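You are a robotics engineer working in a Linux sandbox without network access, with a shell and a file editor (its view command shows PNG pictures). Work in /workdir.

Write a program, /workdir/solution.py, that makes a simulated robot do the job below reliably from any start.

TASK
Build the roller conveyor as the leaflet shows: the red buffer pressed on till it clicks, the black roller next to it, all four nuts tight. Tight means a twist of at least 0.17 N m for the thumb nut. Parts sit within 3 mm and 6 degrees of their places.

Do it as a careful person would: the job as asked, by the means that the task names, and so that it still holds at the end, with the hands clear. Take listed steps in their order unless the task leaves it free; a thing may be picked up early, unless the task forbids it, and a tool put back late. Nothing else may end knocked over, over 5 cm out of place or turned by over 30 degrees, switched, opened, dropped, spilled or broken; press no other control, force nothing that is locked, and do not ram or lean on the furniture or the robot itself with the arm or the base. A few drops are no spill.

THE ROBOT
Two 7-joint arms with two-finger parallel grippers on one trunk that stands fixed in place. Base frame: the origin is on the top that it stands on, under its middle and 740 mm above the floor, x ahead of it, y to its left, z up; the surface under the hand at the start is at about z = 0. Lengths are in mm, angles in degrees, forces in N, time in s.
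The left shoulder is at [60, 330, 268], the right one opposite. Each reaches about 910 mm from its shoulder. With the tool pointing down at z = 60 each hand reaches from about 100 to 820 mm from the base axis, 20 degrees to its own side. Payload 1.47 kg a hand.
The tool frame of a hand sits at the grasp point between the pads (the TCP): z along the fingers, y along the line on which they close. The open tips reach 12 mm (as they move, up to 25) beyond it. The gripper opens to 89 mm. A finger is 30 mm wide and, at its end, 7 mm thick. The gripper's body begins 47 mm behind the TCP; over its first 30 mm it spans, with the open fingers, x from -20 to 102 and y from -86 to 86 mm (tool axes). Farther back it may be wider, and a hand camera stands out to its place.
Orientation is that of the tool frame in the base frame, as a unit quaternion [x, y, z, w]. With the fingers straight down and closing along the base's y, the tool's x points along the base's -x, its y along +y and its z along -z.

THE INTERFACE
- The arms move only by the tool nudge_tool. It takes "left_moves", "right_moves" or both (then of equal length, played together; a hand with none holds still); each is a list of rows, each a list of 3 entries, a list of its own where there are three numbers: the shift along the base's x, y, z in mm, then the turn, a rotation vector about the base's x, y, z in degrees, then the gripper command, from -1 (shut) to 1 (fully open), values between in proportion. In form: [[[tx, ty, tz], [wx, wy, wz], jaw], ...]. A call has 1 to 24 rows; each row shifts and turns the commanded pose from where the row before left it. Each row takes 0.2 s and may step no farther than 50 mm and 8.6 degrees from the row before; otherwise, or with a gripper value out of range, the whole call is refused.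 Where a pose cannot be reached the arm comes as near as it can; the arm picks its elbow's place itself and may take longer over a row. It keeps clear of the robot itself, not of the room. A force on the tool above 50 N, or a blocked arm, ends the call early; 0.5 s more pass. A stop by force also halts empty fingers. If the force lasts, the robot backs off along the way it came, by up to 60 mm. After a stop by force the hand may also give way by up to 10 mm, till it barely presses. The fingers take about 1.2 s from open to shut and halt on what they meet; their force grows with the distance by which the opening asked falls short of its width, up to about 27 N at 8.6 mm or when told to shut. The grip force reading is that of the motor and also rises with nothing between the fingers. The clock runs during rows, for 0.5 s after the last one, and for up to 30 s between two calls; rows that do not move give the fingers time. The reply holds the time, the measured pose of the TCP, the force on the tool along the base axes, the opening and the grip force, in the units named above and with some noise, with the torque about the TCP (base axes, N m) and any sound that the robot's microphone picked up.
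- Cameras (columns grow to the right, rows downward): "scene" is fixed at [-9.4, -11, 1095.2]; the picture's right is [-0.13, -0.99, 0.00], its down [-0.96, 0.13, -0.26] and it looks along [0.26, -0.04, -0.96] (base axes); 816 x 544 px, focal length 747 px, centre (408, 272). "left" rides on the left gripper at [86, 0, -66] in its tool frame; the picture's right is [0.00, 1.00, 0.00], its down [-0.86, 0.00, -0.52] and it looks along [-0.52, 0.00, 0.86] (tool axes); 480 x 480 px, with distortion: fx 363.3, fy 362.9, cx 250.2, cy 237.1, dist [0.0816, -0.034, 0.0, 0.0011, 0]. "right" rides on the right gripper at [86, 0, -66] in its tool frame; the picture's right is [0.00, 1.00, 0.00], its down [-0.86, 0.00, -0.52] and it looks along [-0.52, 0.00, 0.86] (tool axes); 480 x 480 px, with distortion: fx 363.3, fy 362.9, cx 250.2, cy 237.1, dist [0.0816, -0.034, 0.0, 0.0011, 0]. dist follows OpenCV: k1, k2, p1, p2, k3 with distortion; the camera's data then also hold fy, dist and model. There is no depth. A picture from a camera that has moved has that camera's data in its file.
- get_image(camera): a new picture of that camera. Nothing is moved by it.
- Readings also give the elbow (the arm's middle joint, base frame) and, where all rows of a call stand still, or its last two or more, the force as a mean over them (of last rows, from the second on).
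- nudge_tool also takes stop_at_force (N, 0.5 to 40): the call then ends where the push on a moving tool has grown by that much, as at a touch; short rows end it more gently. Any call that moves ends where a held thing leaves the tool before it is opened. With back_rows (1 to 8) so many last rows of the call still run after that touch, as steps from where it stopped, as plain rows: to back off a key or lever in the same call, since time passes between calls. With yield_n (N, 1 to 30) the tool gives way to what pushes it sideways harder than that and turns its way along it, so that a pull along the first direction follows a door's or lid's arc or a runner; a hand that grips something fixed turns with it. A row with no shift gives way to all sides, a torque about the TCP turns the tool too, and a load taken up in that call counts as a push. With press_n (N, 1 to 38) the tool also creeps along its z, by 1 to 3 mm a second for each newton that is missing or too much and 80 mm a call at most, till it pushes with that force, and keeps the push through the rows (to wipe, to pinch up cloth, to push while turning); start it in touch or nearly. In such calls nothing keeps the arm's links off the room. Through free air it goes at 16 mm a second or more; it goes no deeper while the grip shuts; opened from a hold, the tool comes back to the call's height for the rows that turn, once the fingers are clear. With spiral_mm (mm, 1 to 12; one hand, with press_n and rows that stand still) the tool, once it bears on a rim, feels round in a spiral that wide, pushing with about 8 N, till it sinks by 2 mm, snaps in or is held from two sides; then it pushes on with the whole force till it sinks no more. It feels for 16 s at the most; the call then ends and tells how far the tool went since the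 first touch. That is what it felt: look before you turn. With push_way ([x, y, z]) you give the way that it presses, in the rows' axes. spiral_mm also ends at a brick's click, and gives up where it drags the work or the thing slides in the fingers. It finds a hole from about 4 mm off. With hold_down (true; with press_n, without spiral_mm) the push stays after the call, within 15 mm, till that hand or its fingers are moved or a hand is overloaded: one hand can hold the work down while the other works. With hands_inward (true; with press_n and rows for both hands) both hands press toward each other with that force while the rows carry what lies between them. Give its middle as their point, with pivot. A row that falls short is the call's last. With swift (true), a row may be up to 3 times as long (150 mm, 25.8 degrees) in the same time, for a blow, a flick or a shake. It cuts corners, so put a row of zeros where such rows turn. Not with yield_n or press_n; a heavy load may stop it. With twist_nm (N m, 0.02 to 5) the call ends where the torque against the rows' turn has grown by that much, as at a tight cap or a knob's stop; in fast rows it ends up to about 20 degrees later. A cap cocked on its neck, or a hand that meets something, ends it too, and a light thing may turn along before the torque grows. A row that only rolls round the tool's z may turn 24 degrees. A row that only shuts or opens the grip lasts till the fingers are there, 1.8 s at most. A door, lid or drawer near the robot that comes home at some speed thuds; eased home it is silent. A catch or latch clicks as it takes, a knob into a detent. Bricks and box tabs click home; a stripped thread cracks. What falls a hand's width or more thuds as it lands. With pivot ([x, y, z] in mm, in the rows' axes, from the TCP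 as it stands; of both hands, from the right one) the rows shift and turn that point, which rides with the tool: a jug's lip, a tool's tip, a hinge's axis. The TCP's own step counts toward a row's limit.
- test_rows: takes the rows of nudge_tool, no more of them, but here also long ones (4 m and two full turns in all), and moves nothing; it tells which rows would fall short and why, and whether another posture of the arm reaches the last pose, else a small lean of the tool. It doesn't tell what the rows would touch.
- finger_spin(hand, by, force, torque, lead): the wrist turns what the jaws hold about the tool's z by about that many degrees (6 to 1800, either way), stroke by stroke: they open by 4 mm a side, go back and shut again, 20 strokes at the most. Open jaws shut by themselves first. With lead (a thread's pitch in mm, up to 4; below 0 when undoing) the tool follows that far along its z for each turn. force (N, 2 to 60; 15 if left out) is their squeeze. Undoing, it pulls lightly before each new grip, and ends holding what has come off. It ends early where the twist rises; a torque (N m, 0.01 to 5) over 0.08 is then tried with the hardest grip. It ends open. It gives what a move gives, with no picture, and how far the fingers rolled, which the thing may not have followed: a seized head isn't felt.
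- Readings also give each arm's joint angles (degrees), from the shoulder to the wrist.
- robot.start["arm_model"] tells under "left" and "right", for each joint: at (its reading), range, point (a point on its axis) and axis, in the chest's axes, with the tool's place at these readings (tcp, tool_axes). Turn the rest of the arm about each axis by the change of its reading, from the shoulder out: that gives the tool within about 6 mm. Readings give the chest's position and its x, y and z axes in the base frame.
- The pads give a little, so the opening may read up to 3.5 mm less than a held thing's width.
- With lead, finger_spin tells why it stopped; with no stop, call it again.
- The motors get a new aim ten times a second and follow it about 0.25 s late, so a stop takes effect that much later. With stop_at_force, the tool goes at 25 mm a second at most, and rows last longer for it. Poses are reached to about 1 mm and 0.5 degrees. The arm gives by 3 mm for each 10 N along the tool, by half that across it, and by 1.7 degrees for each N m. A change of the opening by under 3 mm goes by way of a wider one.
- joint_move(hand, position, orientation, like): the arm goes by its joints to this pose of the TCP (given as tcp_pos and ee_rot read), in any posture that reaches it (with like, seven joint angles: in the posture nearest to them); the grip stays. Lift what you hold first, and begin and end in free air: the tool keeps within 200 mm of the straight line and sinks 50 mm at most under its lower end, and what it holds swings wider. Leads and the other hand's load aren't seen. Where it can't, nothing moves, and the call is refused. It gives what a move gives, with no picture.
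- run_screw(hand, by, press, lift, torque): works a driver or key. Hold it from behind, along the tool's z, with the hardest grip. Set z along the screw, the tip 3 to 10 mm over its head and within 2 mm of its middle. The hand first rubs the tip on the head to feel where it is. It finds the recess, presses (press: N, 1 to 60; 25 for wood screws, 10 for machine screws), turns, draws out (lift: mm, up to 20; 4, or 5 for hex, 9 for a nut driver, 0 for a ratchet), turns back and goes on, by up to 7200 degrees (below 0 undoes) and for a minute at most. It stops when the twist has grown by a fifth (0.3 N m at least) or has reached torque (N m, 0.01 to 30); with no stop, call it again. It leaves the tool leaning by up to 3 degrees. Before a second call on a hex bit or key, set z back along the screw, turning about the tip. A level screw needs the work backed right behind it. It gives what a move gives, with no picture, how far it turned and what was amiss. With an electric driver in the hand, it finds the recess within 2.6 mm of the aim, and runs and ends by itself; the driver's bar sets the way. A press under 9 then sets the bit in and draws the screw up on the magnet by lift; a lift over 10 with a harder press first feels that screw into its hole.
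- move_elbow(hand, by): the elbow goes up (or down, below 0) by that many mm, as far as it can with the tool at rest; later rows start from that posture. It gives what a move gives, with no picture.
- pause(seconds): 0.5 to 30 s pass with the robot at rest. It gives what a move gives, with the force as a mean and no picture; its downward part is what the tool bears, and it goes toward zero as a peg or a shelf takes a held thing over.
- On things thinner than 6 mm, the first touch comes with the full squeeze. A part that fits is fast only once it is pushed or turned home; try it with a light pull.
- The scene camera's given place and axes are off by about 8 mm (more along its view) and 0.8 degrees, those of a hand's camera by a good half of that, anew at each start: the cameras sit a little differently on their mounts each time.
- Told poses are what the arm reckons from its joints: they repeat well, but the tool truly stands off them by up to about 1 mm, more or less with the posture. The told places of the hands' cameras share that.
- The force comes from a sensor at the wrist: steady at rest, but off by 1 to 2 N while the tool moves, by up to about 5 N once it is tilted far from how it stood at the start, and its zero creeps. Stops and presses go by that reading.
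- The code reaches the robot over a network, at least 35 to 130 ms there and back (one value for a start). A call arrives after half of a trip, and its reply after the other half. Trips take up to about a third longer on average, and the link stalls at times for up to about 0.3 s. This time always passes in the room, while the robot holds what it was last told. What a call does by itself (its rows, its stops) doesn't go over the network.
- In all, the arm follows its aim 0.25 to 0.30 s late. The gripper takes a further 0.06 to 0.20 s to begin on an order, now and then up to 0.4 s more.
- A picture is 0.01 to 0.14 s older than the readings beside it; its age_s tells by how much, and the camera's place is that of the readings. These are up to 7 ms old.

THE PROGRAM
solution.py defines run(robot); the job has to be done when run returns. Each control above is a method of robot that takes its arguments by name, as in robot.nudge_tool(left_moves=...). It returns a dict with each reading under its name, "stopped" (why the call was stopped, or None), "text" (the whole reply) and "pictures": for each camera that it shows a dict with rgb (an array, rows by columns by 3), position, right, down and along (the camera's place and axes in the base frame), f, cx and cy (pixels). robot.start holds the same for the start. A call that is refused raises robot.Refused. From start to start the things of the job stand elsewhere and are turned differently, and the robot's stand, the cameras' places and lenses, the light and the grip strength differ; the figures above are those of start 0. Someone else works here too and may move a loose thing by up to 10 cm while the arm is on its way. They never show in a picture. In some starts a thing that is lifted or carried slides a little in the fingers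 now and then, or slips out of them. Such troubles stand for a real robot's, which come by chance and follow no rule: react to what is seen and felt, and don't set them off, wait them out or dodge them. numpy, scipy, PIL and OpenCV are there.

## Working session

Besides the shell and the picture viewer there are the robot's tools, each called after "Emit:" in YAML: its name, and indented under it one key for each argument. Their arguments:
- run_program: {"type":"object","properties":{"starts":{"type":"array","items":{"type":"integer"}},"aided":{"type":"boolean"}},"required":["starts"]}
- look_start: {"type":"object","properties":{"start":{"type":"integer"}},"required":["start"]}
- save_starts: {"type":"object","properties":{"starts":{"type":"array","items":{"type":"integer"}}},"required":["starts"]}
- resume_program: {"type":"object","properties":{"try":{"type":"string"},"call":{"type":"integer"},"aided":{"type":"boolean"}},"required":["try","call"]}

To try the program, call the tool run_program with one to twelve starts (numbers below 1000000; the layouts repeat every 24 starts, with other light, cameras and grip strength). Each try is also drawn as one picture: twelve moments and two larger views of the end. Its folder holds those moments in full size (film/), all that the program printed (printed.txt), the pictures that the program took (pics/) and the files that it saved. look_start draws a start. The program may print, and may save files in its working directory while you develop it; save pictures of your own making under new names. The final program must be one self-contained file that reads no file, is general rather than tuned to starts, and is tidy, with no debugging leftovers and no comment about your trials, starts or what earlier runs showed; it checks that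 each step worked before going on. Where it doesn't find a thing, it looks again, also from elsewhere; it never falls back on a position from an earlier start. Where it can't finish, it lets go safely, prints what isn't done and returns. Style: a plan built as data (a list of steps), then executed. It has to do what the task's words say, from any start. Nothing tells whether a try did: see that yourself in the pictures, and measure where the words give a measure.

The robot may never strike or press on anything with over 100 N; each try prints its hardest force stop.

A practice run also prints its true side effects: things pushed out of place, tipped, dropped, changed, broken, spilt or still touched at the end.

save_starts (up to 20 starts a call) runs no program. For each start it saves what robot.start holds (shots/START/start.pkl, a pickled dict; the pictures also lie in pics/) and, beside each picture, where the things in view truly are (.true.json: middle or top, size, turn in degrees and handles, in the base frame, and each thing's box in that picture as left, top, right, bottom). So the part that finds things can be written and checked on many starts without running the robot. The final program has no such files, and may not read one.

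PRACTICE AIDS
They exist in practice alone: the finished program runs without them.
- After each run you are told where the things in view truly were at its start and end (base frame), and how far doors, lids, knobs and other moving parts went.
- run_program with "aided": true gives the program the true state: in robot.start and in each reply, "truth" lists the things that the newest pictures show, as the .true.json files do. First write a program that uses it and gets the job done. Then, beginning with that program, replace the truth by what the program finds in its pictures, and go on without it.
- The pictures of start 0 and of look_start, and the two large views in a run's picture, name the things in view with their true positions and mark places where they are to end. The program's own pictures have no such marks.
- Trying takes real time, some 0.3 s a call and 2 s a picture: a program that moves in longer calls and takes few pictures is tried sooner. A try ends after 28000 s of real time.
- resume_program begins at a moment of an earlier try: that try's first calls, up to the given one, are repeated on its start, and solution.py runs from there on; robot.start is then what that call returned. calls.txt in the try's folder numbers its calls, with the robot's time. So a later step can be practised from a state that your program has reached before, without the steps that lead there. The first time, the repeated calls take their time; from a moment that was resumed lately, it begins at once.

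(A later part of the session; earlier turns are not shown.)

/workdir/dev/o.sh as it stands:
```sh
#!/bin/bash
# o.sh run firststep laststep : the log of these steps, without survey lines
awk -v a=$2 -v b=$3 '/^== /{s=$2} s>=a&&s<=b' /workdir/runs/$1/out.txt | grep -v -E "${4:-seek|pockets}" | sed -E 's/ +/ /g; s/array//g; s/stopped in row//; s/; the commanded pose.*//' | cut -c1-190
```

```bash
cd /workdir; dev/o.sh 025_start1 16 16 'seek|surveyed|test_rows' | cut -c1-130 | head -40; echo; dev/o.sh 025_start6 16 16 'seek|surveyed' | cut -c1-150 | grep -v "test_rows" | head -24; dev/o.sh 025_start6 16 16 | grep test_rows | cut -c1-150 | head -5
```

```text
== 16 red buffer 1 of 1 in its place call 599 clock 1479.3 wall 2985
 grasp 1 ('left', 'red buffer', ([279.49, 313.19, 42. , 114.63]), 'tilt', 0.0, 0.0) 0.4
 v129 refit red buffer [280.32 314.25 25. 115.43] d [0.8 1.1] [0.69 0.99 1. ]
 hold [280.7 314.4 42.2 115.42] 22.0
 v130 held [-0.04 0. 17.2 ] -> [-0.27 0.15 17.2 ] [-0. 0.39 0. ] [0.63 0.98 0.99] 22.0 
 lower False off [ 0.53 0.1 12. ] 0.31 goal [301.57 -77.3 83.2 104.97]
 v131 held [-0.27 0.15 17.2 ] -> [-0.27 0.12 17.2 ] [0. 0.03 0. ] [0.6 0.98 1. ] 22.0 
 lower False off [ 0.36 -0.58 12.5 ] -0.17 goal [301.54 -77.32 83.2 104.97]
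 v132 held [-0.27 0.12 17.2 ] -> [-0.28 0.15 17.2 ] [0. 0.01 0. ] [0.6 0.97 0.99] 22.0 
 lower False off [ 0.65 -0.15 12. ] -0.02 goal [301.35 -76.45 83.2 104.97]
 v133 held [-0.28 0.15 17.2 ] -> [-0.29 0.15 17.2 ] [-0. -0.03 0. ] [0.56 0.98 0.99] 22.0 
 lower False off [ 0.5 -0.01 12.7 ] -0.02 goal [301.8 -78.19 83.2 104.97]
 v134 held [-0.29 0.15 17.2 ] -> [-0.26 0.13 17.2 ] [0. 0.07 0. ] [0.62 0.99 1. ] 22.0 
 lower False off [ 0.12 -0.37 12.9 ] -0.02 goal [300.78 -77.53 83.2 104.97]
 v135 held [-0.26 0.13 17.2 ] -> [-0.28 0.14 17.2 ] [ 0. -0.01 0. ] [0.59 0.94 1. ] 22.0 
 lower False off [ 0.36 0.03 11.4 ] 0.14 goal [302.34 -77.13 83.2 104.97]
 v136 held [-0.28 0.14 17.2 ] -> [-0.26 0.15 17.2 ] [0. 0.02 0. ] [0.59 0.97 0.99] 22.0 
 lower False off [ 0.43 -0.18 12. ] 0.16 goal [301.57 -77.32 83.2 105.37]
 v137 held [-0.26 0.15 17.2 ] -> [-0.27 0.15 17.2 ] [-0. -0.02 0. ] [0.6 0.96 0.99] 22.0 
 lower False off [ 0.62 -0.08 12. ] -0.28 goal [301.58 -77.32 83.2 104.57]
 v138 held [-0.27 0.15 17.2 ] -> [-0.27 0.15 17.2 ] [ 0. -0.01 0. ] [0.59 0.97 0.99] 22.0 
 lower False off [ 0.99 -0.12 12.2 ] -0.02 goal [301.11 -75.58 83.2 104.97]
 v139 held [-0.27 0.15 17.2 ] -> [-0.28 0.16 17.2 ] [ 0. -0.04 0. ] [0.6 0.96 0.99] 22.0 
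 lower False off [-0.45 -0.35 13.1 ] -0.02 goal [302.05 -79.05 83.2 104.97]
 v140 held [-0.28 0.16 17.2 ] -> [-0.26 0.15 17.2 ] [-0. 0. 0.] [0.6 0.96 1. ] 22.0 
 lower False off [ 0.36 -0.11 13.1 ] 0.23 goal [300.34 -76.59 83.2 104.97]
 v141 held [-0.26 0.15 17.2 ] -> [-0.28 0.16 17.2 ] [ 0. -0.06 0. ] [0.57 0.96 0.99] 22.0 
 lower False off [ 0.1 0. 12.1] -0.27 goal [302.8 -78. 83.2 104.97]
 v142 held [-0.28 0.16 17.2 ] -> [-0.25 0.16 17.2 ] [0. 0.04 0. ] [0.54 0.97 0.99] 22.0 
 lower False off [ 0.72 -0.44 10.6 ] -0.02 goal [302.28 -76.06 83.2 104.97]
 v143 held [-0.25 0.16 17.2 ] -> [-0.28 0.15 17.2 ] [ 0. -0.01 0. ] [0.56 0.97 0.99] 22.0 
 lower False off [ 0.04 -0.17 13. ] -0.02 goal [300.86 -78.53 83.2 104.97]
!!! red buffer 1 of 1 in its place: the red buffer doesn't go into its place
 recover8 call 691
 SET DOWN 0 [ 410. -100. 16. 120.] tool [ 410.6 -101. 84.3 120.16] [ 173.8 -60.9 -103.5 101.5 -62.4 73.1 27.6] 0.8
 IDENT red buffer [147, 148, 149] [ 408. -100. 16. 0.] -> 0.79 [409, -101, 16, 0] q 0 tilt 0.0 22
 grasp 1 ('right', 'red buffer', ([ 409.18, -101.2 , 33. , -74.99]), 'tilt', 0.0, 0.0) 0.4
 v150 refit red buffer [ 409.22 -100.9 16. -74.99] d [0. 0.3] [0.78 0.95 1. ]
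 hold [ 409.4 -100.7 33.7 -75.05] 21.1
 v151 held [-0.17 0. 17.7 ] -> [-0.33 0.21 17.7 ] [-0. -0.46 0. ] [0.49 0.89 0.97] 21.1 

== 16 red buffer 1 of 1 in its place call 522 clock 1248.4 wall 2827
 grasp 1 ('left', 'red buffer', ([245.81, 270.45, 42. , 106.98]), 'tilt', 0.0, 0.0) 0.4
 v111 refit red buffer [246.01 270.5 25. 107.15] d [0.2 0. ] [0.75 0.96 1. ]
 hold [246. 270.7 42.6 107.25] 22.0
 INJECT red buffer 11 16 [301.3 -77.1 130.1 104.95]
 v112 refit red buffer [300.98 -80.35 66. 104.91] d [-0.7 -3.2] [0.03 0. 1. ]
!!! red buffer 1 of 1 in its place: the red buffer has fallen
 recover8 call 536
 IDENT red buffer [116, 117, 118] [281. 45. 63. -87.] -> 0.48 [281, 49, 69, 98] q 1 tilt 32.8 31
 grasp 1 None 0.1
 grasp 1536 ('left', 'red buffer', ([283.48, 45.94, 90.45, 92.77]), 'tilt', 29.6, 0.9) 39.8
 v119 refit red buffer [281.65 48.83 68.77 97.72] d [0.3 0. ] [0.86 0.97 0.79]
 hold [283.5 46.6 91.6 92.81] 22.0
 SET DOWN 1 [170. 40. 11. 90.] tool [169.7 49.4 82.3 89.84] [ 72.2 -17.2 -3.9 161.7 -2.1 35.5 -20.1] 0.7
 grasp 1 ('left', 'red buffer', ([170. , 47.96, 29.62, -90. ]), 'tilt', 20.0, 0.0) 0.0
 v120 refit red buffer [167.32 41. 11. 89.84] d [-2.7 1. ] [0.83 0.96 1. ]
 hold [167.4 49.1 29.8 -90.12] 21.3
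!!! red buffer 1 of 1 in its place: there is no room to set the red buffer down
 recover9 call 606
 SET DOWN 1 [150. 40. 11. -60.] tool [163.4 17.3 77.3 120. ] [ 64.5 3.2 5.1 138.9 3.8 57.6 7. ] 0.4
 IDENT red buffer [124, 125, 126] [150. 40. 11. -60.] -> 0.64 [151, 40, 11, -61] q 1 tilt 0.0 19
 grasp 1 ('left', 'red buffer', ([154.74, 32.82, 29.62, 119.26]), 'tilt', 20.0, 0.0) 0.0
 v127 refit red buffer [151.03 39.34 11. -60.45] d [ 0.2 -0.4] [0.83 0.96 1. ]
 hold [155.6 32.4 30.2 119.26] 21.3
 test_rows left hand would fall short: row 4, 5, 6, 7, 8, 9 (row 4: joint 4 at its end (1 is at the shoulder); short by 1
 test_rows left hand would fall short: row 4, 5, 6, 7, 8, 9 (row 4: joint 2, 4 at its end (1 is at the shoulder); short b
 test_rows left hand would fall short: row 4, 5, 6, 7, 8, 9 (row 4: joint 2, 4 at its end (1 is at the shoulder); short b
 test_rows left hand would fall short: row 4, 5, 6, 7, 8, 9 (row 4: joint 2, 4 at its end (1 is at the shoulder); short b
 test_rows left hand would fall short: row 4, 5, 6, 7, 8, 9 (row 4: joint 4 at its end (1 is at the shoulder); short by 2
```

```bash
cd /workdir; ls; cat dev/config.txt; wc -l src/*.py; ls runs | tail -20
```

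```text
dev
old
pics
runs
shots
solution.py
src
src_019
src_025
start0
view
dict(hook='inject',p=0.4,pp={'side rail':.3,'guide bar':.3},lo=0.2,hi=0.85,attempts=6,only=[*range(24),28,29,30,31])
  150 src/a_geometry.py
  277 src/b_vision.py
  258 src/c_shapes.py
  258 src/d_finding.py
  193 src/e_arm.py
  147 src/f_grasps.py
  495 src/g_builder.py
   70 src/h_plan.py
 1848 total
021_start14
022_start14
023_start0
023_start16
023_start17
023_start22
023_start3
023_start5
024_start0
024_start10
024_start16
024_start21
024_start23
024_start7
025_start1
025_start11
025_start2
025_start4
025_start6
025_start8
```

```bash
cd /workdir; cat src/a_geometry.py src/b_vision.py
```

```text
"""Builds the roller conveyor that the leaflet shows, with two arms and their hand cameras.

Lengths are in mm, angles in degrees and forces in N. Poses are 4 x 4 matrices.
"""
import math
import re
from collections import Counter
from dataclasses import dataclass
from itertools import dropwhile, islice, product
from typing import Callable, NamedTuple

import cv2
import numpy as np
from scipy import ndimage
from scipy.spatial import KDTree
from scipy.spatial.transform import Rotation


# ---------------------------------------------------------------------------------------------
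# Poses
# ---------------------------------------------------------------------------------------------

def frame(position=(0, 0, 0), turn=(0, 0, 0)):
    """The pose with this position and this rotation vector."""
    pose = np.eye(4)
    pose[:3, :3] = cv2.Rodrigues(np.radians(np.asarray(turn, float)))[0]
    pose[:3, 3] = position
    return pose


def level(x, y, z, yaw=0.0):
    return frame((x, y, z), (0, 0, yaw))


def shifted(pose, shift):
    return frame(shift) @ pose


def nudged(pose, shift, turn):
    """A pose shifted, and turned about its own origin, both in base axes."""
    return frame(pose[:3, 3] + shift, turn) @ shifted(pose, -pose[:3, 3])


def raised(pose, height):
    return shifted(pose, (0, 0, height))


def backed(tool, way):
    return tool @ frame((0, 0, -way))


def at_height(pose, height):
    return raised(pose, height - pose[2, 3])


def inverse(pose):
    return np.linalg.inv(pose)


def apply(pose, points):
    return np.asarray(points, float) @ pose[:3, :3].T + pose[:3, 3]


def turn_between(start, end):
    """The rotation vector, in base axes, that turns one pose into the other."""
    return Rotation.from_matrix(end[:3, :3] @ start[:3, :3].T).as_rotvec(degrees=True)


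def yaw_of(pose):
    """The heading of a pose's x axis, read from its y axis so that a lean doesn't matter."""
    return math.degrees(math.atan2(-pose[0, 1], pose[1, 1]))


def wrapped(angle, period=360.0):
    return (angle + period / 2) % period - period / 2


def distance(a, b):
    """The distance between two poses as seen from above."""
    return float(np.linalg.norm(a[:2, 3] - b[:2, 3]))


def unit(vectors):
    vectors = np.asarray(vectors, float)
    return vectors / np.maximum(np.linalg.norm(vectors, axis=-1, keepdims=True), 1e-9)


def tool_pose(position, yaw, lean=0.0):
    """The tool pointing down. At yaw 0 its camera looks ahead; a lean lifts the camera's side."""
    return frame(position, (0, 0, yaw)) @ frame(turn=(0, 180 + lean, 0))


# ---------------------------------------------------------------------------------------------
# The gripper
# ---------------------------------------------------------------------------------------------

FULL_OPENING = 89.0
TIP_REACH = 24.5
CAMERA_TILT = 31.15
CAMERA_ON_TOOL = frame((86.4, 0, -66), (0, 0, 90)) @ frame(turn=(-CAMERA_TILT, 0, 0))
# A finger with its links, as slabs: half width, thickness, and from where to where behind the tip.
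FINGER = ((15, 7, 0, 6.5), (15, 14.5, 6.5, 40), (17, 21, 40, 47), (19, 27, 47, 52), (19, 34, 52, 57),
          (19, 41, 57, 60), (19, 47, 60, 63), (19, 53, 63, 100))
PALM_AND_WRIST = (((-24, -46, -200), (30, 46, -46)), ((-42, -50, -300), (42, 50, -77)),
                  ((0, -20, -100), (102, 20, -47)))


def overhead(x, y, height, yaw):
    """The tool's pose at which its camera looks straight down from a point."""
    tool = tool_pose((0, 0, 0), yaw, CAMERA_TILT)
    return shifted(tool, (x, y, height) - (tool @ CAMERA_ON_TOOL)[:3, 3])


def tip_reach(opening):
    """How far the finger tips, which swing on links, reach beyond the TCP."""
    return TIP_REACH - 55 + math.sqrt(55 ** 2 - (opening / 2 - 9) ** 2)


def finger_boxes(opening):
    """Boxes (lowest corner, highest corner) in the tool frame that enclose both fingers."""
    inner, tip = opening / 2, tip_reach(opening)
    boxes = []
    for half_width, thickness, start, end in FINGER:
        boxes.append(((-half_width, inner, tip - end), (half_width, inner + thickness, tip - start)))
        boxes.append(((-half_width, -inner - thickness, tip - end), (half_width, -inner, tip - start)))
    return np.array(boxes, float)


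def hand_boxes(opening):
    return np.vstack([finger_boxes(opening), PALM_AND_WRIST])


def lowest(tool, opening):
    """The height of the hand's lowest point."""
    heights = hand_boxes(opening) * tool[2, :3]
    return float(tool[2, 3] + heights.min(1).sum(1).min())


def clearance(tool, opening, obstacles):
    """The least distance from the hand, as it goes forward to a pose, to obstacle points."""
    points = apply(inverse(tool), obstacles[np.linalg.norm(obstacles[:, :2] - tool[:2, 3], axis=1) < 300])
    points = points[(np.abs(points[:, :2]) < (125, opening / 2 + 75)).all(1)]
    least = 20.0
    for low, high in hand_boxes(opening):
        outside = np.maximum(np.maximum(low - points, points - high), 0)
        outside[:, 2] *= points[:, 2] > high[2]
        least = np.linalg.norm(outside, axis=1).min(initial=least)
    return float(least)


# ---------------------------------------------------------------------------------------------
# Pictures
# ---------------------------------------------------------------------------------------------

SURFACE_STEP = 4.0  # how far apart the points are that stand for a thing's surface
FAR = np.float32(1e4)


def sample(image, pixels):
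    pixels = np.asarray(pixels, np.float32)
    rows = pixels.reshape(len(pixels), -1, 2)
    values = cv2.remap(image, rows[..., 0], rows[..., 1], cv2.INTER_CUBIC, borderMode=cv2.BORDER_REPLICATE)
    return values.reshape(pixels.shape[:-1] + image.shape[2:])


def balanced(rgb):
    """The picture scaled so that its grey areas, mostly the table top, read 1 in each channel."""
    rgb = np.asarray(rgb, np.float32)
    pixels = cv2.blur(rgb, (5, 5))[::4, ::4].reshape(-1, 3)
    grey = pixels[(np.ptp(pixels, axis=1) < 0.25 * pixels.max(1)) & (pixels.max(1) > 45)]
    return rgb / np.median(grey if len(grey) > 200 else pixels + 1, axis=0)


def hsv(rgb):
    return cv2.cvtColor(np.maximum(rgb, 0).reshape(-1, 1, 3), cv2.COLOR_RGB2HSV).reshape(rgb.shape)


def hue_within(least, most, saturation, value=0.0):
    def coloured(hsv):
        in_range = wrapped(hsv[..., 0] - least - 180) + 180 < most - least
        return in_range & (hsv[..., 1] > saturation) & (hsv[..., 2] > value)
    return coloured


def grey_within(least, most):
    def coloured(hsv):
        return (hsv[..., 1] * hsv[..., 2] < 0.12 + 0.25 * hsv[..., 2]) & (least < hsv[..., 2]) & (hsv[..., 2] < most)
    return coloured


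def bright_yellow(hsv):
    """Yellow that is lighter or less orange than brass."""
    return hue_within(42, 60, 0.55)(hsv) | hue_within(36, 60, 0.55, 1.3)(hsv)


TABLE_GREY = grey_within(0.72, 1.25)


class View:
    """A hand camera's picture, with the tool's pose and the camera's place on the tool."""

    def __init__(self, picture, tcp, opening, mount):
        self.rgb = balanced(picture["rgb"])
        self.hsv = hsv(self.rgb)
        self.opening = opening
        self.focal = np.array([picture["f"], picture.get("fy", picture["f"])])
        self.centre = np.array([picture["cx"], picture["cy"]])
        self.distortion = np.array(picture.get("dist", np.zeros(5)), float)
        axes = Rotation.from_matrix(np.array([picture[k] for k in ("right", "down", "along")]).T)
        self.tool = frame(tcp)
        self.tool[:3, :3] = axes.as_matrix() @ CAMERA_ON_TOOL[:3, :3].T
        self.remount(mount)
        self.ranges, self.novel = np.full(self.rgb.shape[:2], FAR), np.ones(self.rgb.shape[:2], np.float32)

    def remount(self, mount):
        self.camera = self.tool @ mount
        self.eye = self.camera[:3, 3]
        self.fingers = finger_boxes(self.opening) - mount[:3, 3]

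    def project(self, points):
        local = (np.asarray(points, float) - self.eye) @ self.camera[:3, :3]
        depth = np.maximum(local[..., 2], 1e-3)
        x, y = local[..., 0] / depth, local[..., 1] / depth
        k1, k2, p1, p2, k3 = self.distortion
        r2 = np.minimum(x * x + y * y, 1.5)
        x, y = np.clip(x, -9, 9), np.clip(y, -9, 9)
        radial = 1 + r2 * (k1 + r2 * (k2 + r2 * k3))
        return np.stack([x * radial + 2 * p1 * x * y + p2 * (r2 + 2 * x * x),
                         y * radial + p1 * (r2 + 2 * y * y) + 2 * p2 * x * y], -1) * self.focal + self.centre

    def frames(self, points):
        """Which points lie inside the picture and not behind a finger."""
        column, row = self.project(points).reshape(-1, 2).T
        inside = (column > 3) & (column < self.rgb.shape[1] - 4) & (row > 3) & (row < self.rgb.shape[0] - 4)
        rays = self.tool[:3, :3].T @ (points - self.eye).reshape(-1, 3).T + 1e-9
        low, high = (self.fingers[..., None] / rays).swapaxes(0, 1)
        enter, leave = np.minimum(low, high).max(1), np.maximum(low, high).min(1)
        return (inside & ((enter > leave) | (enter > 1) | (leave < 0)).all(0)).reshape(points.shape[:-1])

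    def cells(self, points):
        pixels = np.clip(self.project(points).round().astype(int), 0, np.array(self.rgb.shape[1::-1]) - 1)
        return pixels[..., 1], pixels[..., 0]

    def shows(self, points):
        """Which points are in view, and not behind a known thing either."""
        return self.frames(points) & (np.linalg.norm(points - self.eye, axis=-1) < self.ranges[self.cells(points)] + 6)

    def discount(self, things):
        """Notes how far off known things are at each pixel. Pixels that show them, or the bare table, aren't novel."""
        self.ranges, self.novel = np.full_like(self.ranges, FAR), np.ones_like(self.novel)
        for thing in things:
            points = thing.points[self.frames(thing.points)]
            if len(points):
                ranges, image = np.linalg.norm(points - self.eye, axis=1), np.full_like(self.ranges, FAR)
                np.minimum.at(image, self.cells(points), ranges)
                size = int(SURFACE_STEP * self.focal[0] / np.percentile(ranges, 10) + 1) | 1
                image = cv2.erode(image, np.ones((size, size)))
                self.ranges = np.minimum(self.ranges, image)
                self.novel[(image < FAR) & thing.kind.coloured(self.hsv)] = 0
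        self.novel[(self.ranges == FAR) & TABLE_GREY(self.hsv)] = 0.25


class TopView:
    """What a view shows of a level plane over an area: rows go along x, columns along y."""

    def __init__(self, view, height, step, area):
        reach = 1.7 * (view.eye[2] - height)
        self.step = step
        self.corner = np.maximum(area[0], view.eye[:2] - reach)
        end = np.maximum(np.minimum(area[1], view.eye[:2] + reach), self.corner + 20 * step)
        x, y = np.meshgrid(*(np.arange(a, b, step) for a, b in zip(self.corner, end)), indexing="ij")
        points = np.stack([x, y, np.full_like(x, height)], -1)
        blur, pixels = max(0.4 * step * view.focal[0] / (view.eye[2] - height), 0.6), view.project(points)
        self.rgb = sample(cv2.GaussianBlur(view.rgb, (0, 0), blur), pixels)
        self.novel = sample(cv2.GaussianBlur(view.novel, (0, 0), blur), pixels)
        self.shown = cv2.resize(view.frames(points[::3, ::3]).astype(np.float32), x.shape[::-1])

    def edge_directions(self):
        """For each cell, the cosine and sine of twice the direction of its edge, faded where that is faint."""
        dx, dy = (cv2.Sobel(self.rgb, -1, i, 1 - i, scale=1 / 8) for i in (0, 1))
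        xx, yy, xy = ((a * b).mean(2) for a, b in ((dx, dx), (dy, dy), (dx, dy)))
        weight = cv2.erode(self.shown, np.ones((3, 3))) / (xx + yy + 0.03 ** 2)
        return (xx - yy) * weight, 2 * xy * weight

    def stamp(self, points, values):
        """A kernel that holds values at points, which are given relative to its middle."""
        half = math.ceil(np.abs(points[:, :2]).max() / self.step)
        kernel = np.zeros((2 * half + 1, 2 * half + 1), np.float32)
        np.add.at(kernel, tuple(np.round(points[:, :2] / self.step).astype(int).T + half), values)
        return kernel

    def gather(self, image, points, values=1.0):
        """For each cell, the weighted mean of an image at points round it."""
        return cv2.filter2D(image, -1, self.stamp(points, values / len(points)), borderType=cv2.BORDER_CONSTANT)

    def peaks(self, response, least, apart):
        """The cells where a response has a local peak, the highest first."""
        highest = ndimage.maximum_filter(response, int(2 * apart / self.step) | 1)
        cells = np.argwhere((response >= highest) & (response > least))
        return sorted(map(tuple, cells), key=lambda cell: -response[cell])


# ---------------------------------------------------------------------------------------------
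# Fitting an outline to a picture
# ---------------------------------------------------------------------------------------------

# How the colour inside an edge differs from the one outside it, as weights of red, green and blue.
LIGHTER, DARKER = (0.33, 0.33, 0.33), (-0.33, -0.33, -0.33)
BLUER, REDDER, YELLOWER, BROWNER = (-0.7, 0, 0.7), (0.5, -0.8, 0), (0.35, 0.35, -0.7), (0.6, 0, -0.6)
DIFFERENT = (0, 0, 0)
LEAST_CONTRAST = 0.025


class Edges(NamedTuple):
    """Points on the outline of a thing, in its own frame."""
    points: np.ndarray
    along: np.ndarray
    outward: np.ndarray
    contrast: np.ndarray


def joined(pieces):
    return Edges(*(np.vstack(column) for column in zip(*pieces)))


def moved(pose, edges):
    turn = pose[:3, :3].T
    return Edges(apply(pose, edges.points), edges.along @ turn, edges.outward @ turn, edges.contrast)


def line(start, end, outward, contrast, spacing=2.0, margin=1.5):
    start, end = np.asarray(start, float), np.asarray(end, float)
    length = np.linalg.norm(end - start)
    steps = np.linspace(margin, length - margin, max(2, round((length - 2 * margin) / spacing) + 1))
    along = unit(end - start)
    return Edges(start + steps[:, None] * along,
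                 *(np.tile(np.asarray(v, float), (len(steps), 1)) for v in (along, outward, contrast)))


def arc(centre, radius, contrast, middle=0.0, span=360.0, spacing=1.2):
    """Part of a circle round the z axis, which spans so many degrees about a heading."""
    count = max(4, round(math.radians(span) * radius / spacing))
    angles = np.radians(middle + span * ((np.arange(count) + 0.5) / count - 0.5))
    outward = np.stack([np.cos(angles), np.sin(angles), 0 * angles], 1)
    return Edges(np.asarray(centre) + radius * outward, np.cross((0, 0, 1), outward), outward,
                 np.tile(np.asarray(contrast, float), (count, 1)))


class Matches(NamedTuple):
    """Outline points, each with the nearest fitting edge in a view."""
    view: View
    points: np.ndarray
    pixels: np.ndarray
    normals: np.ndarray
    lengthwise: np.ndarray
    found: np.ndarray


def misses_of(matches, pose):
    """By how many pixels the outline points of a thing at a pose miss their edges."""
    return np.concatenate([
        np.where(m.found, ((m.view.project(apply(pose, m.points)) - m.pixels) * m.normals).sum(1), 99.0)
        for m in matches])


def match_edges(view, pose, outline, reach):
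    """Searches across the outline, so many pixels either way, for the strongest edge."""
    own = outline(apply(inverse(pose), view.eye))
    own = Edges(*(column[view.shows(apply(pose, own.points))] for column in own))
    if len(own.points) < 12:
        return None
    edges = moved(pose, own)
    pixels = view.project(edges.points)
    along = unit(view.project(edges.points + 0.1 * edges.along) - pixels)
    normals = along[:, ::-1] * (1, -1)
    outward = view.project(edges.points + 0.1 * edges.outward) - pixels
    normals *= np.where((normals * outward).sum(1) < 0, -1, 1)[:, None]

    steps = np.arange(-reach - 2, reach + 2.1, 0.5)
    across = pixels[:, None] + normals[:, None] * steps[:, None]
    profile = sum(sample(view.rgb, across + side * along[:, None]) for side in (-1.2, 0, 1.2)) / 3
    slope = -2 * ndimage.gaussian_filter1d(profile, 1.6, axis=1, order=1, mode="nearest")
    strength = np.where(edges.contrast.any(1)[:, None], (slope * edges.contrast[:, None]).sum(2),
                        np.linalg.norm(slope, axis=2) * 0.5)
    peak = (strength[:, 3:-3] >= strength[:, 2:-4]) & (strength[:, 3:-3] >= strength[:, 4:-2])
    preferred = strength[:, 3:-3] * peak / (1 + (steps[3:-3] / reach) ** 2)
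    best = preferred.argmax(1) + 3
    before, at, after = (strength[np.arange(len(best)), best + k] for k in (-1, 0, 1))
    found = (preferred.max(1) > 0) & (at > LEAST_CONTRAST)
    offset = steps[best] + 0.25 * (before - after) / np.minimum(before - 2 * at + after, -1e-9)
    pixels = pixels + normals * np.where(found, offset, 0)[:, None]
    return Matches(view, own.points, pixels, normals, np.abs(own.along[:, 0]) > 0.7, found)


def solve(misses, values, spread, noise):
    """Robust least squares. Each value is drawn to zero as befits its spread; a spread of 0 fixes it."""
    values, spread = np.array(values, float), np.asarray(spread, float)
    free = np.flatnonzero(spread)
    for _ in range(3):
        now = misses(values)
        slopes = np.stack([(misses(values + 1e-3 * np.eye(len(values))[i]) - now) / 1e-3 for i in free], 1)
        weights = 1 / (noise ** 2 + now ** 2) / (1 + (now / (3 * noise)) ** 2)
        pull = spread[free] ** -2.0
        values[free] -= np.linalg.solve(slopes.T @ (slopes * weights[:, None]) + np.diag(pull),
                                        slopes.T @ (weights * now) + pull * values[free])
    return values


def fit(views, guess, outline, spread, reaches, axes):
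    """Shifts and turns a guess, along and about some axes, till its outline lies on the views' edges.

    Gives the pose and the share of points on an edge: of the lengthwise or of the others, whichever is less.
    """
    def posed(change):
        return nudged(guess, axes[:3, :3] @ change[:3], axes[:3, :3] @ change[3:])

    change = np.zeros(6)
    for reach in reaches:
        matches = list(filter(None, (match_edges(view, posed(change), outline, reach) for view in views)))
        if not matches:
            return guess, 0.0
        change = solve(lambda c: misses_of(matches, posed(c)), change, spread, max(reach / 4, 0.4))
    close = np.abs(misses_of(matches, posed(change))) < 1.2
    lengthwise = np.concatenate([found.lengthwise for found in matches])
    return posed(change), min(close[group].sum() / (group.sum() + 2) for group in (lengthwise, ~lengthwise))
```

```bash
cd /workdir; cat src/c_shapes.py
```

```text
# ---------------------------------------------------------------------------------------------
# Shapes. An outline is a function of where the eye is in the thing's own frame.
# ---------------------------------------------------------------------------------------------

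class Surface(NamedTuple):
    points: np.ndarray
    normals: np.ndarray


def together(*surfaces):
    return Surface(*(np.vstack(column) for column in zip(*surfaces)))


def box_surface(low, high):
    grids = [np.linspace(a, b, math.ceil((b - a) / SURFACE_STEP) + 1) for a, b in zip(low, high)]
    faces = []
    for axis, end in np.ndindex(3, 2):
        face = [grid[[-end]] if i == axis else grid for i, grid in enumerate(grids)]
        points = np.stack(np.meshgrid(*face), -1).reshape(-1, 3)
        faces.append(Surface(points, np.tile(np.eye(3)[axis] * (2 * end - 1), (len(points), 1))))
    return together(*faces)


def polygon(corners, height, contrast, spacing=2.0):
    """The sides of a level polygon whose corners run anticlockwise."""
    corners = [np.array([*corner, height], float) for corner in corners]
    return [line(a, b, np.cross(unit(b - a), (0, 0, 1)), contrast, spacing)
            for a, b in zip(corners, corners[1:] + corners[:1])]


def rectangle(x0, x1, y0, y1, height, contrast, spacing=2.0):
    return polygon(((x0, y0), (x1, y0), (x1, y1), (x0, y1)), height, contrast, spacing)


def silhouette(low, high, contrast, eye, spacing=3.0):
    """The edges of a box that lie between a face towards the eye and one turned away."""
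    axes, bounds, sides = np.eye(3), np.array([low, high], float), []
    for axis, i, j in np.ndindex(3, 2, 2):
        a, b = (axis + 1) % 3, (axis + 2) % 3
        corner = bounds[i, a] * axes[a] + bounds[j, b] * axes[b]
        normals = (2 * i - 1) * axes[a], (2 * j - 1) * axes[b]
        if (normals[0] @ (eye - corner) > 0) != (normals[1] @ (eye - corner) > 0):
            sides.append(line(*(corner + np.outer(bounds[:, axis], axes[axis])), sum(normals), contrast, spacing))
    return sides


class Turned:
    """A turned part, given by its rings (height, radius) along its axis, and the holes in its ends."""

    def __init__(self, rings, contrast, holes=(0, 0), axis=np.eye(4)):
        self.rings, self.contrast, self.holes, self.axis = np.array(rings, float), contrast, holes, axis
        self.profile = np.vstack([(rings[0][0], 0), rings, (rings[-1][0], 0)])
        self.slopes = unit(np.diff(self.profile, axis=0) * (1, -1))

    def normals(self, face, outward):
        return outward * self.slopes[face, 0] + (0, 0, self.slopes[face, 1])

    def outline(self, eye):
        eye = apply(inverse(self.axis), eye)
        pieces = [self.rim(index, eye) for index in range(len(self.rings))]
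        pieces += [side for face in range(1, len(self.rings)) for side in self.flanks(face, eye)]
        for hole, (height, _), sign in zip(self.holes, self.rings[[0, -1]], (-1, 1)):
            if hole and sign * (eye[2] - height) > 0.3 * np.linalg.norm(eye):
                pieces.append(arc((0, 0, height), hole, DARKER))
        edges = joined(pieces)
        rays = edges.points[:, None] + unit(eye - edges.points)[:, None] * np.geomspace(0.5, 60, 14)[:, None]
        radius = np.interp(rays[..., 2], *self.rings.T, left=0, right=0)
        hidden = (np.linalg.norm(rays[..., :2], axis=2) < radius - 0.15).any(1)
        return moved(self.axis, Edges(*(column[~hidden] for column in edges)))

    def rim(self, index, eye):
        """What shows of a ring: it is a silhouette where one face next to it is in view, a crease where both are."""
        circle = arc((0, 0, self.rings[index, 0]), self.rings[index, 1], self.contrast)
        normals = [self.normals(face, circle.outward) for face in (index, index + 1)]
        below, above = ((normal * (eye - circle.points)).sum(1) > 0 for normal in normals)
        convex = np.linalg.det(self.slopes[index:index + 2]) > 0
        contrast = np.where((below & above)[:, None], DIFFERENT, circle.contrast)
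        edges = Edges(circle.points, circle.along, unit(sum(normals)), contrast)
        return Edges(*(column[(below | above) & convex] for column in edges))

    def flanks(self, face, eye):
        (z0, r0), (z1, r1) = self.profile[face:face + 2]
        sideways, upward = self.slopes[face]
        reach = sideways * math.hypot(eye[0], eye[1])
        offset = sideways * r0 - upward * (eye[2] - z0)
        if z1 - z0 < 4 or abs(offset) >= 0.95 * reach:
            return []
        angles = math.atan2(eye[1], eye[0]) + np.array([-1, 1]) * math.acos(offset / reach)
        outwards = np.stack([np.cos(angles), np.sin(angles), 0 * angles], 1)
        return [line(r0 * out + (0, 0, z0), r1 * out + (0, 0, z1), out, self.contrast) for out in outwards]

    def surface(self):
        bands = []
        for face, (start, end) in enumerate(zip(self.profile, self.profile[1:])):
            for height, radius in np.linspace(start, end, math.ceil(math.dist(start, end) / SURFACE_STEP) + 1):
                circle = arc((0, 0, height), max(radius, 0.1), DIFFERENT, spacing=SURFACE_STEP)
                bands.append(Surface(circle.points, self.normals(face, circle.outward)))
        points, normals = together(*bands)
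        return Surface(apply(self.axis, points), normals @ self.axis[:3, :3].T)


# ---------------------------------------------------------------------------------------------
# The kit
# ---------------------------------------------------------------------------------------------

PLATE_TOP = 8.0
STUDS = ((-118.0, 46.0), (118.0, 46.0), (-118.0, -46.0), (118.0, -46.0))
STUD_TOP = 86.0
POST, POST_TOP = (122.0, 0.0), 62.0
NOTCHES = (-90.0, -54.0, -18.0, 18.0, 54.0, 90.0)
NOTCH_PROFILE = ((5.2, 11), (3.4, 9), (3.4, 2.2), (-3.4, 2.2), (-3.4, 9), (-5.2, 11))
BAR_HOLES = (118.0, -118.0)
BOARD_TOP, BOARD_HALF, PEG_PITCH, PEG_TOP = 9.0, 73.7, 52.0, 16.0
PEGS = tuple((PEG_PITCH * i, PEG_PITCH * j) for i in (-1, 0, 1) for j in (-1, 0, 1))
CRADLE_FLOOR, CRADLE_AXLES, CRADLE_TOP, CRADLE_HALF, CRADLE_SIDES = 5.0, 18.0, 22.0, 123.0, (-46.0, 46.0)
CRADLE_SLOTS = (-105.0, -63.0, -21.0, 21.0, 63.0, 105.0)
ROLLER_BODY = 72.8
LEAFLET_HALF, LEAFLET_SLOPE = 210.8, 0.47
ALONG_X = frame(turn=(0, 90, 0))


def plate_outline(eye):
    arrow = ((-40, -4.8), (16, -4.8), (16, -13.8), (40, 0), (16, 13.8), (16, 4.8), (-40, 4.8))
    sides = silhouette((-139.8, -61.8, 1.2), (139.8, 61.8, PLATE_TOP - 1.3), BLUER, eye, 5)
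    return joined(polygon(arrow, PLATE_TOP + 0.1, (0.6, 0.3, 0)) + sides)


def notched(half_length, notches, half_notch):
    ends = [-half_length] + [notch + side for notch in notches for side in (-half_notch, half_notch)] + [half_length]
    return list(zip(ends[::2], ends[1::2]))


def bar_holes(half_height, eye):
    shown = abs(eye[2]) > 0.3 * np.linalg.norm(eye)
    return [arc((x, 0, half_height * np.sign(eye[2])), 3.5, DARKER, spacing=0.8) for x in BAR_HOLES if shown]


def rail_outline(eye):
    """The face that is most in view: a side with the notches in it, the plain underside, or the top."""
    if abs(eye[1]) > abs(eye[2]):
        notches = [(x + dx, z) for x in NOTCHES[::-1] for dx, z in NOTCH_PROFILE]
        profile = polygon([(-130, -11), (130, -11), (130, 11), *notches, (-130, 11)], 0, LIGHTER, 3)
        return moved(frame((0, 8 * np.sign(eye[1]), 0), (90, 0, 0)), joined(profile))
    lands = notched(130.0, NOTCHES if eye[2] > 0 else (), NOTCH_PROFILE[0][0])
    sides = [side for x0, x1 in lands for side in rectangle(x0, x1, -8, 8, 11 * np.sign(eye[2]), LIGHTER, 3)]
    return joined(bar_holes(11, eye) + sides)


def guide_outline(eye):
    return joined(bar_holes(7, eye) + silhouette((-130, -8, -7), (130, 8, 7), YELLOWER, eye))


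def cradle_outline(eye):
    lands = [side for x0, x1 in notched(CRADLE_HALF, CRADLE_SLOTS, 5) for y in CRADLE_SIDES
             for side in rectangle(x0, x1, y - 6, y + 6, CRADLE_TOP, DIFFERENT, 4)]
    floor = silhouette((-CRADLE_HALF, -36, 0), (CRADLE_HALF, 36, CRADLE_FLOOR), BROWNER, eye, 1.2)
    return joined(lands + [side for side in floor if side.along[0, 1]])


def board_outline(eye):
    return joined(silhouette((-BOARD_HALF, -BOARD_HALF, 0), (BOARD_HALF, BOARD_HALF, BOARD_TOP), BROWNER, eye))


def leaflet_outline(eye):
    foot = line((-LEAFLET_HALF, 0, 1), (LEAFLET_HALF, 0, 1), (0, -1, 0), LIGHTER, 8)
    return joined([foot] + [line((x, 0, 0), (x, 50 * LEAFLET_SLOPE, 50), (np.sign(x), 0, 0), LIGHTER)
                            for x in (-LEAFLET_HALF, LEAFLET_HALF)])


def leaflet_surface():
    x, z = (grid.ravel() for grid in np.meshgrid(np.linspace(-LEAFLET_HALF, LEAFLET_HALF, 83), np.arange(0, 150, 3)))
    return Surface(np.stack([x, z * LEAFLET_SLOPE, z], 1), np.tile(unit((0, -1, LEAFLET_SLOPE)), (len(x), 1)))


def pin(x, y, bottom, top, radius):
    return Turned(((bottom, radius), (top, radius)), DIFFERENT, axis=frame((x, y, 0))).surface()


class Rest(NamedTuple):
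    """A way for a thing to lie about, and the span of the turns from there on that make it look different."""
    pose: np.ndarray
    span: float


def rests(axis, *heights_and_spans):
    """Rests that follow from the upright one by quarter turns about an axis."""
    return tuple(Rest(frame((0, 0, height), 90 * quarter * np.array(axis)), span)
                 for quarter, (height, span) in enumerate(heights_and_spans))


def upright(height, span):
    return (Rest(frame((0, 0, height)), span),)


@dataclass(frozen=True, eq=False)
class Kind:
    """What a kind of thing looks like, and how it lies about."""
    name: str
    outline: Callable
    surface: Surface
    coloured: Callable
    rests: tuple
    slack: float = 0.0  # how far along its length a fit has to be tried anew

    @classmethod
    def turned(cls, name, shape, *more):
        return cls(name, shape.outline, shape.surface(), *more)


ROLLED, TIPPED = (1, 0, 0), (0, 1, 0)
WOOD = hue_within(15, 36, 0.3, 0.7)
ROLLER_SHAPE = Turned(((-53, 2.8), (-36.4, 2.8), (-36.4, 8), (-34.4, 9.9), (34.4, 9.9), (36.4, 8), (36.4, 2.8),
                       (53, 2.8)), DIFFERENT, axis=ALONG_X)

PLATE = Kind("base plate", plate_outline,
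             together(box_surface((-140, -62, 0), (140, 62, PLATE_TOP)), pin(*POST, PLATE_TOP, POST_TOP, 7),
                      *(pin(*stud, PLATE_TOP, STUD_TOP, 3) for stud in STUDS)),
             hue_within(200, 240, 0.3, 0.7), upright(0, 360))
BOARD = Kind("peg board", board_outline,
             together(box_surface((-BOARD_HALF, -BOARD_HALF, 0), (BOARD_HALF, BOARD_HALF, BOARD_TOP)),
                      *(pin(*peg, BOARD_TOP, PEG_TOP, 2.5) for peg in PEGS)), WOOD, upright(0, 90))
CRADLE = Kind("roller cradle", cradle_outline,
              together(box_surface((-CRADLE_HALF, -52, 0), (CRADLE_HALF, 52, CRADLE_FLOOR)),
                       *(box_surface((-CRADLE_HALF, y - 6, 0), (CRADLE_HALF, y + 6, CRADLE_TOP))
                         for y in CRADLE_SIDES)), WOOD, upright(0, 180), 15)
LEAFLET = Kind("leaflet", leaflet_outline, leaflet_surface(), grey_within(1.1, 9),
               (Rest(level(0, 0, 0, -110), 40),), 30)
SLEEVE = Kind.turned("leg sleeve", Turned(((-14.5, 8.8), (15, 8.8)), DARKER, (3.5, 3.5)), grey_within(0, 1.0),
                     rests(TIPPED, (15, 0), (9, 180)))
NUT = Kind.turned("thumb nut", Turned(((-8, 8.1), (-3.4, 8.1), (-3.4, 11.5), (7.8, 11.5)), YELLOWER, (4, 4)),
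                  hue_within(35, 60, 0.55), rests(TIPPED, (8, 0), (11.7, 360), (8, 0)))
BUFFER = Kind.turned("red buffer", Turned(((-16, 10.9), (12.5, 10.9), (15.7, 8)), REDDER, (4.4, 0)),
                     hue_within(-15, 14, 0.5), rests(TIPPED, (16, 0), (11, 360), (16, 0)))
RAIL = Kind("side rail", rail_outline, box_surface((-130, -8, -11), (130, 8, 11)), grey_within(0.6, 9),
            rests(ROLLED, (11, 180), (8, 360), (11, 180)))
GUIDE = Kind("guide bar", guide_outline, box_surface((-130, -8, -7), (130, 8, 7)), bright_yellow,
             rests(ROLLED, (7, 180), (8, 180)))
ROLLER = Kind.turned("steel roller", ROLLER_SHAPE, grey_within(0.7, 9), upright(9.7, 180), 2.5)
BRAKE = Kind.turned("black roller", ROLLER_SHAPE, grey_within(0, 0.7), upright(9.7, 180), 2.5)
BARS, ROLLERS = (RAIL, GUIDE), (ROLLER, BRAKE)
LAYERS = ((NUT,), (GUIDE,), ROLLERS, (RAIL,))  # what can be taken off the conveyor again, from the top down
# The feet of the two arms, and the camera's mast between them.
FEET = Kind("robot's feet", None, together(*(pin(x, y, 0, 80, 60) for x, y in ((60, 330), (60, -330), (0, 0)))),
            grey_within(0, 9), ())

# How many of each loose thing there are, the large ones first.
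KIT = {BOARD: 1, CRADLE: 1, RAIL: 2, GUIDE: 2, ROLLER: 5, BRAKE: 1, BUFFER: 1, NUT: 4, SLEEVE: 4}
# The places in the two holders, each with the parts that it may hold and their poses there.
POCKETS = {BOARD: [{kind: frame((*peg, BOARD_TOP)) @ kind.rests[0].pose for kind in (SLEEVE, NUT, BUFFER)}
                   for peg in PEGS],
           CRADLE: [{kind: level(x, 0, CRADLE_AXLES, 90) for kind in ROLLERS} for x in CRADLE_SLOTS]}
# Level floors that a stray part may lie on: half their length, half their width, and their height.
FLOORS = {PLATE: (140, 62, PLATE_TOP), BOARD: (BOARD_HALF, BOARD_HALF, BOARD_TOP),
          CRADLE: (CRADLE_HALF, 40, CRADLE_FLOOR)}
# About how high a part lies that has fallen on other loose parts, on the conveyor, or on top of its guide bars.
HEAP, DECK, GUIDE_TOP = 20.0, 52.0, 74.0
```

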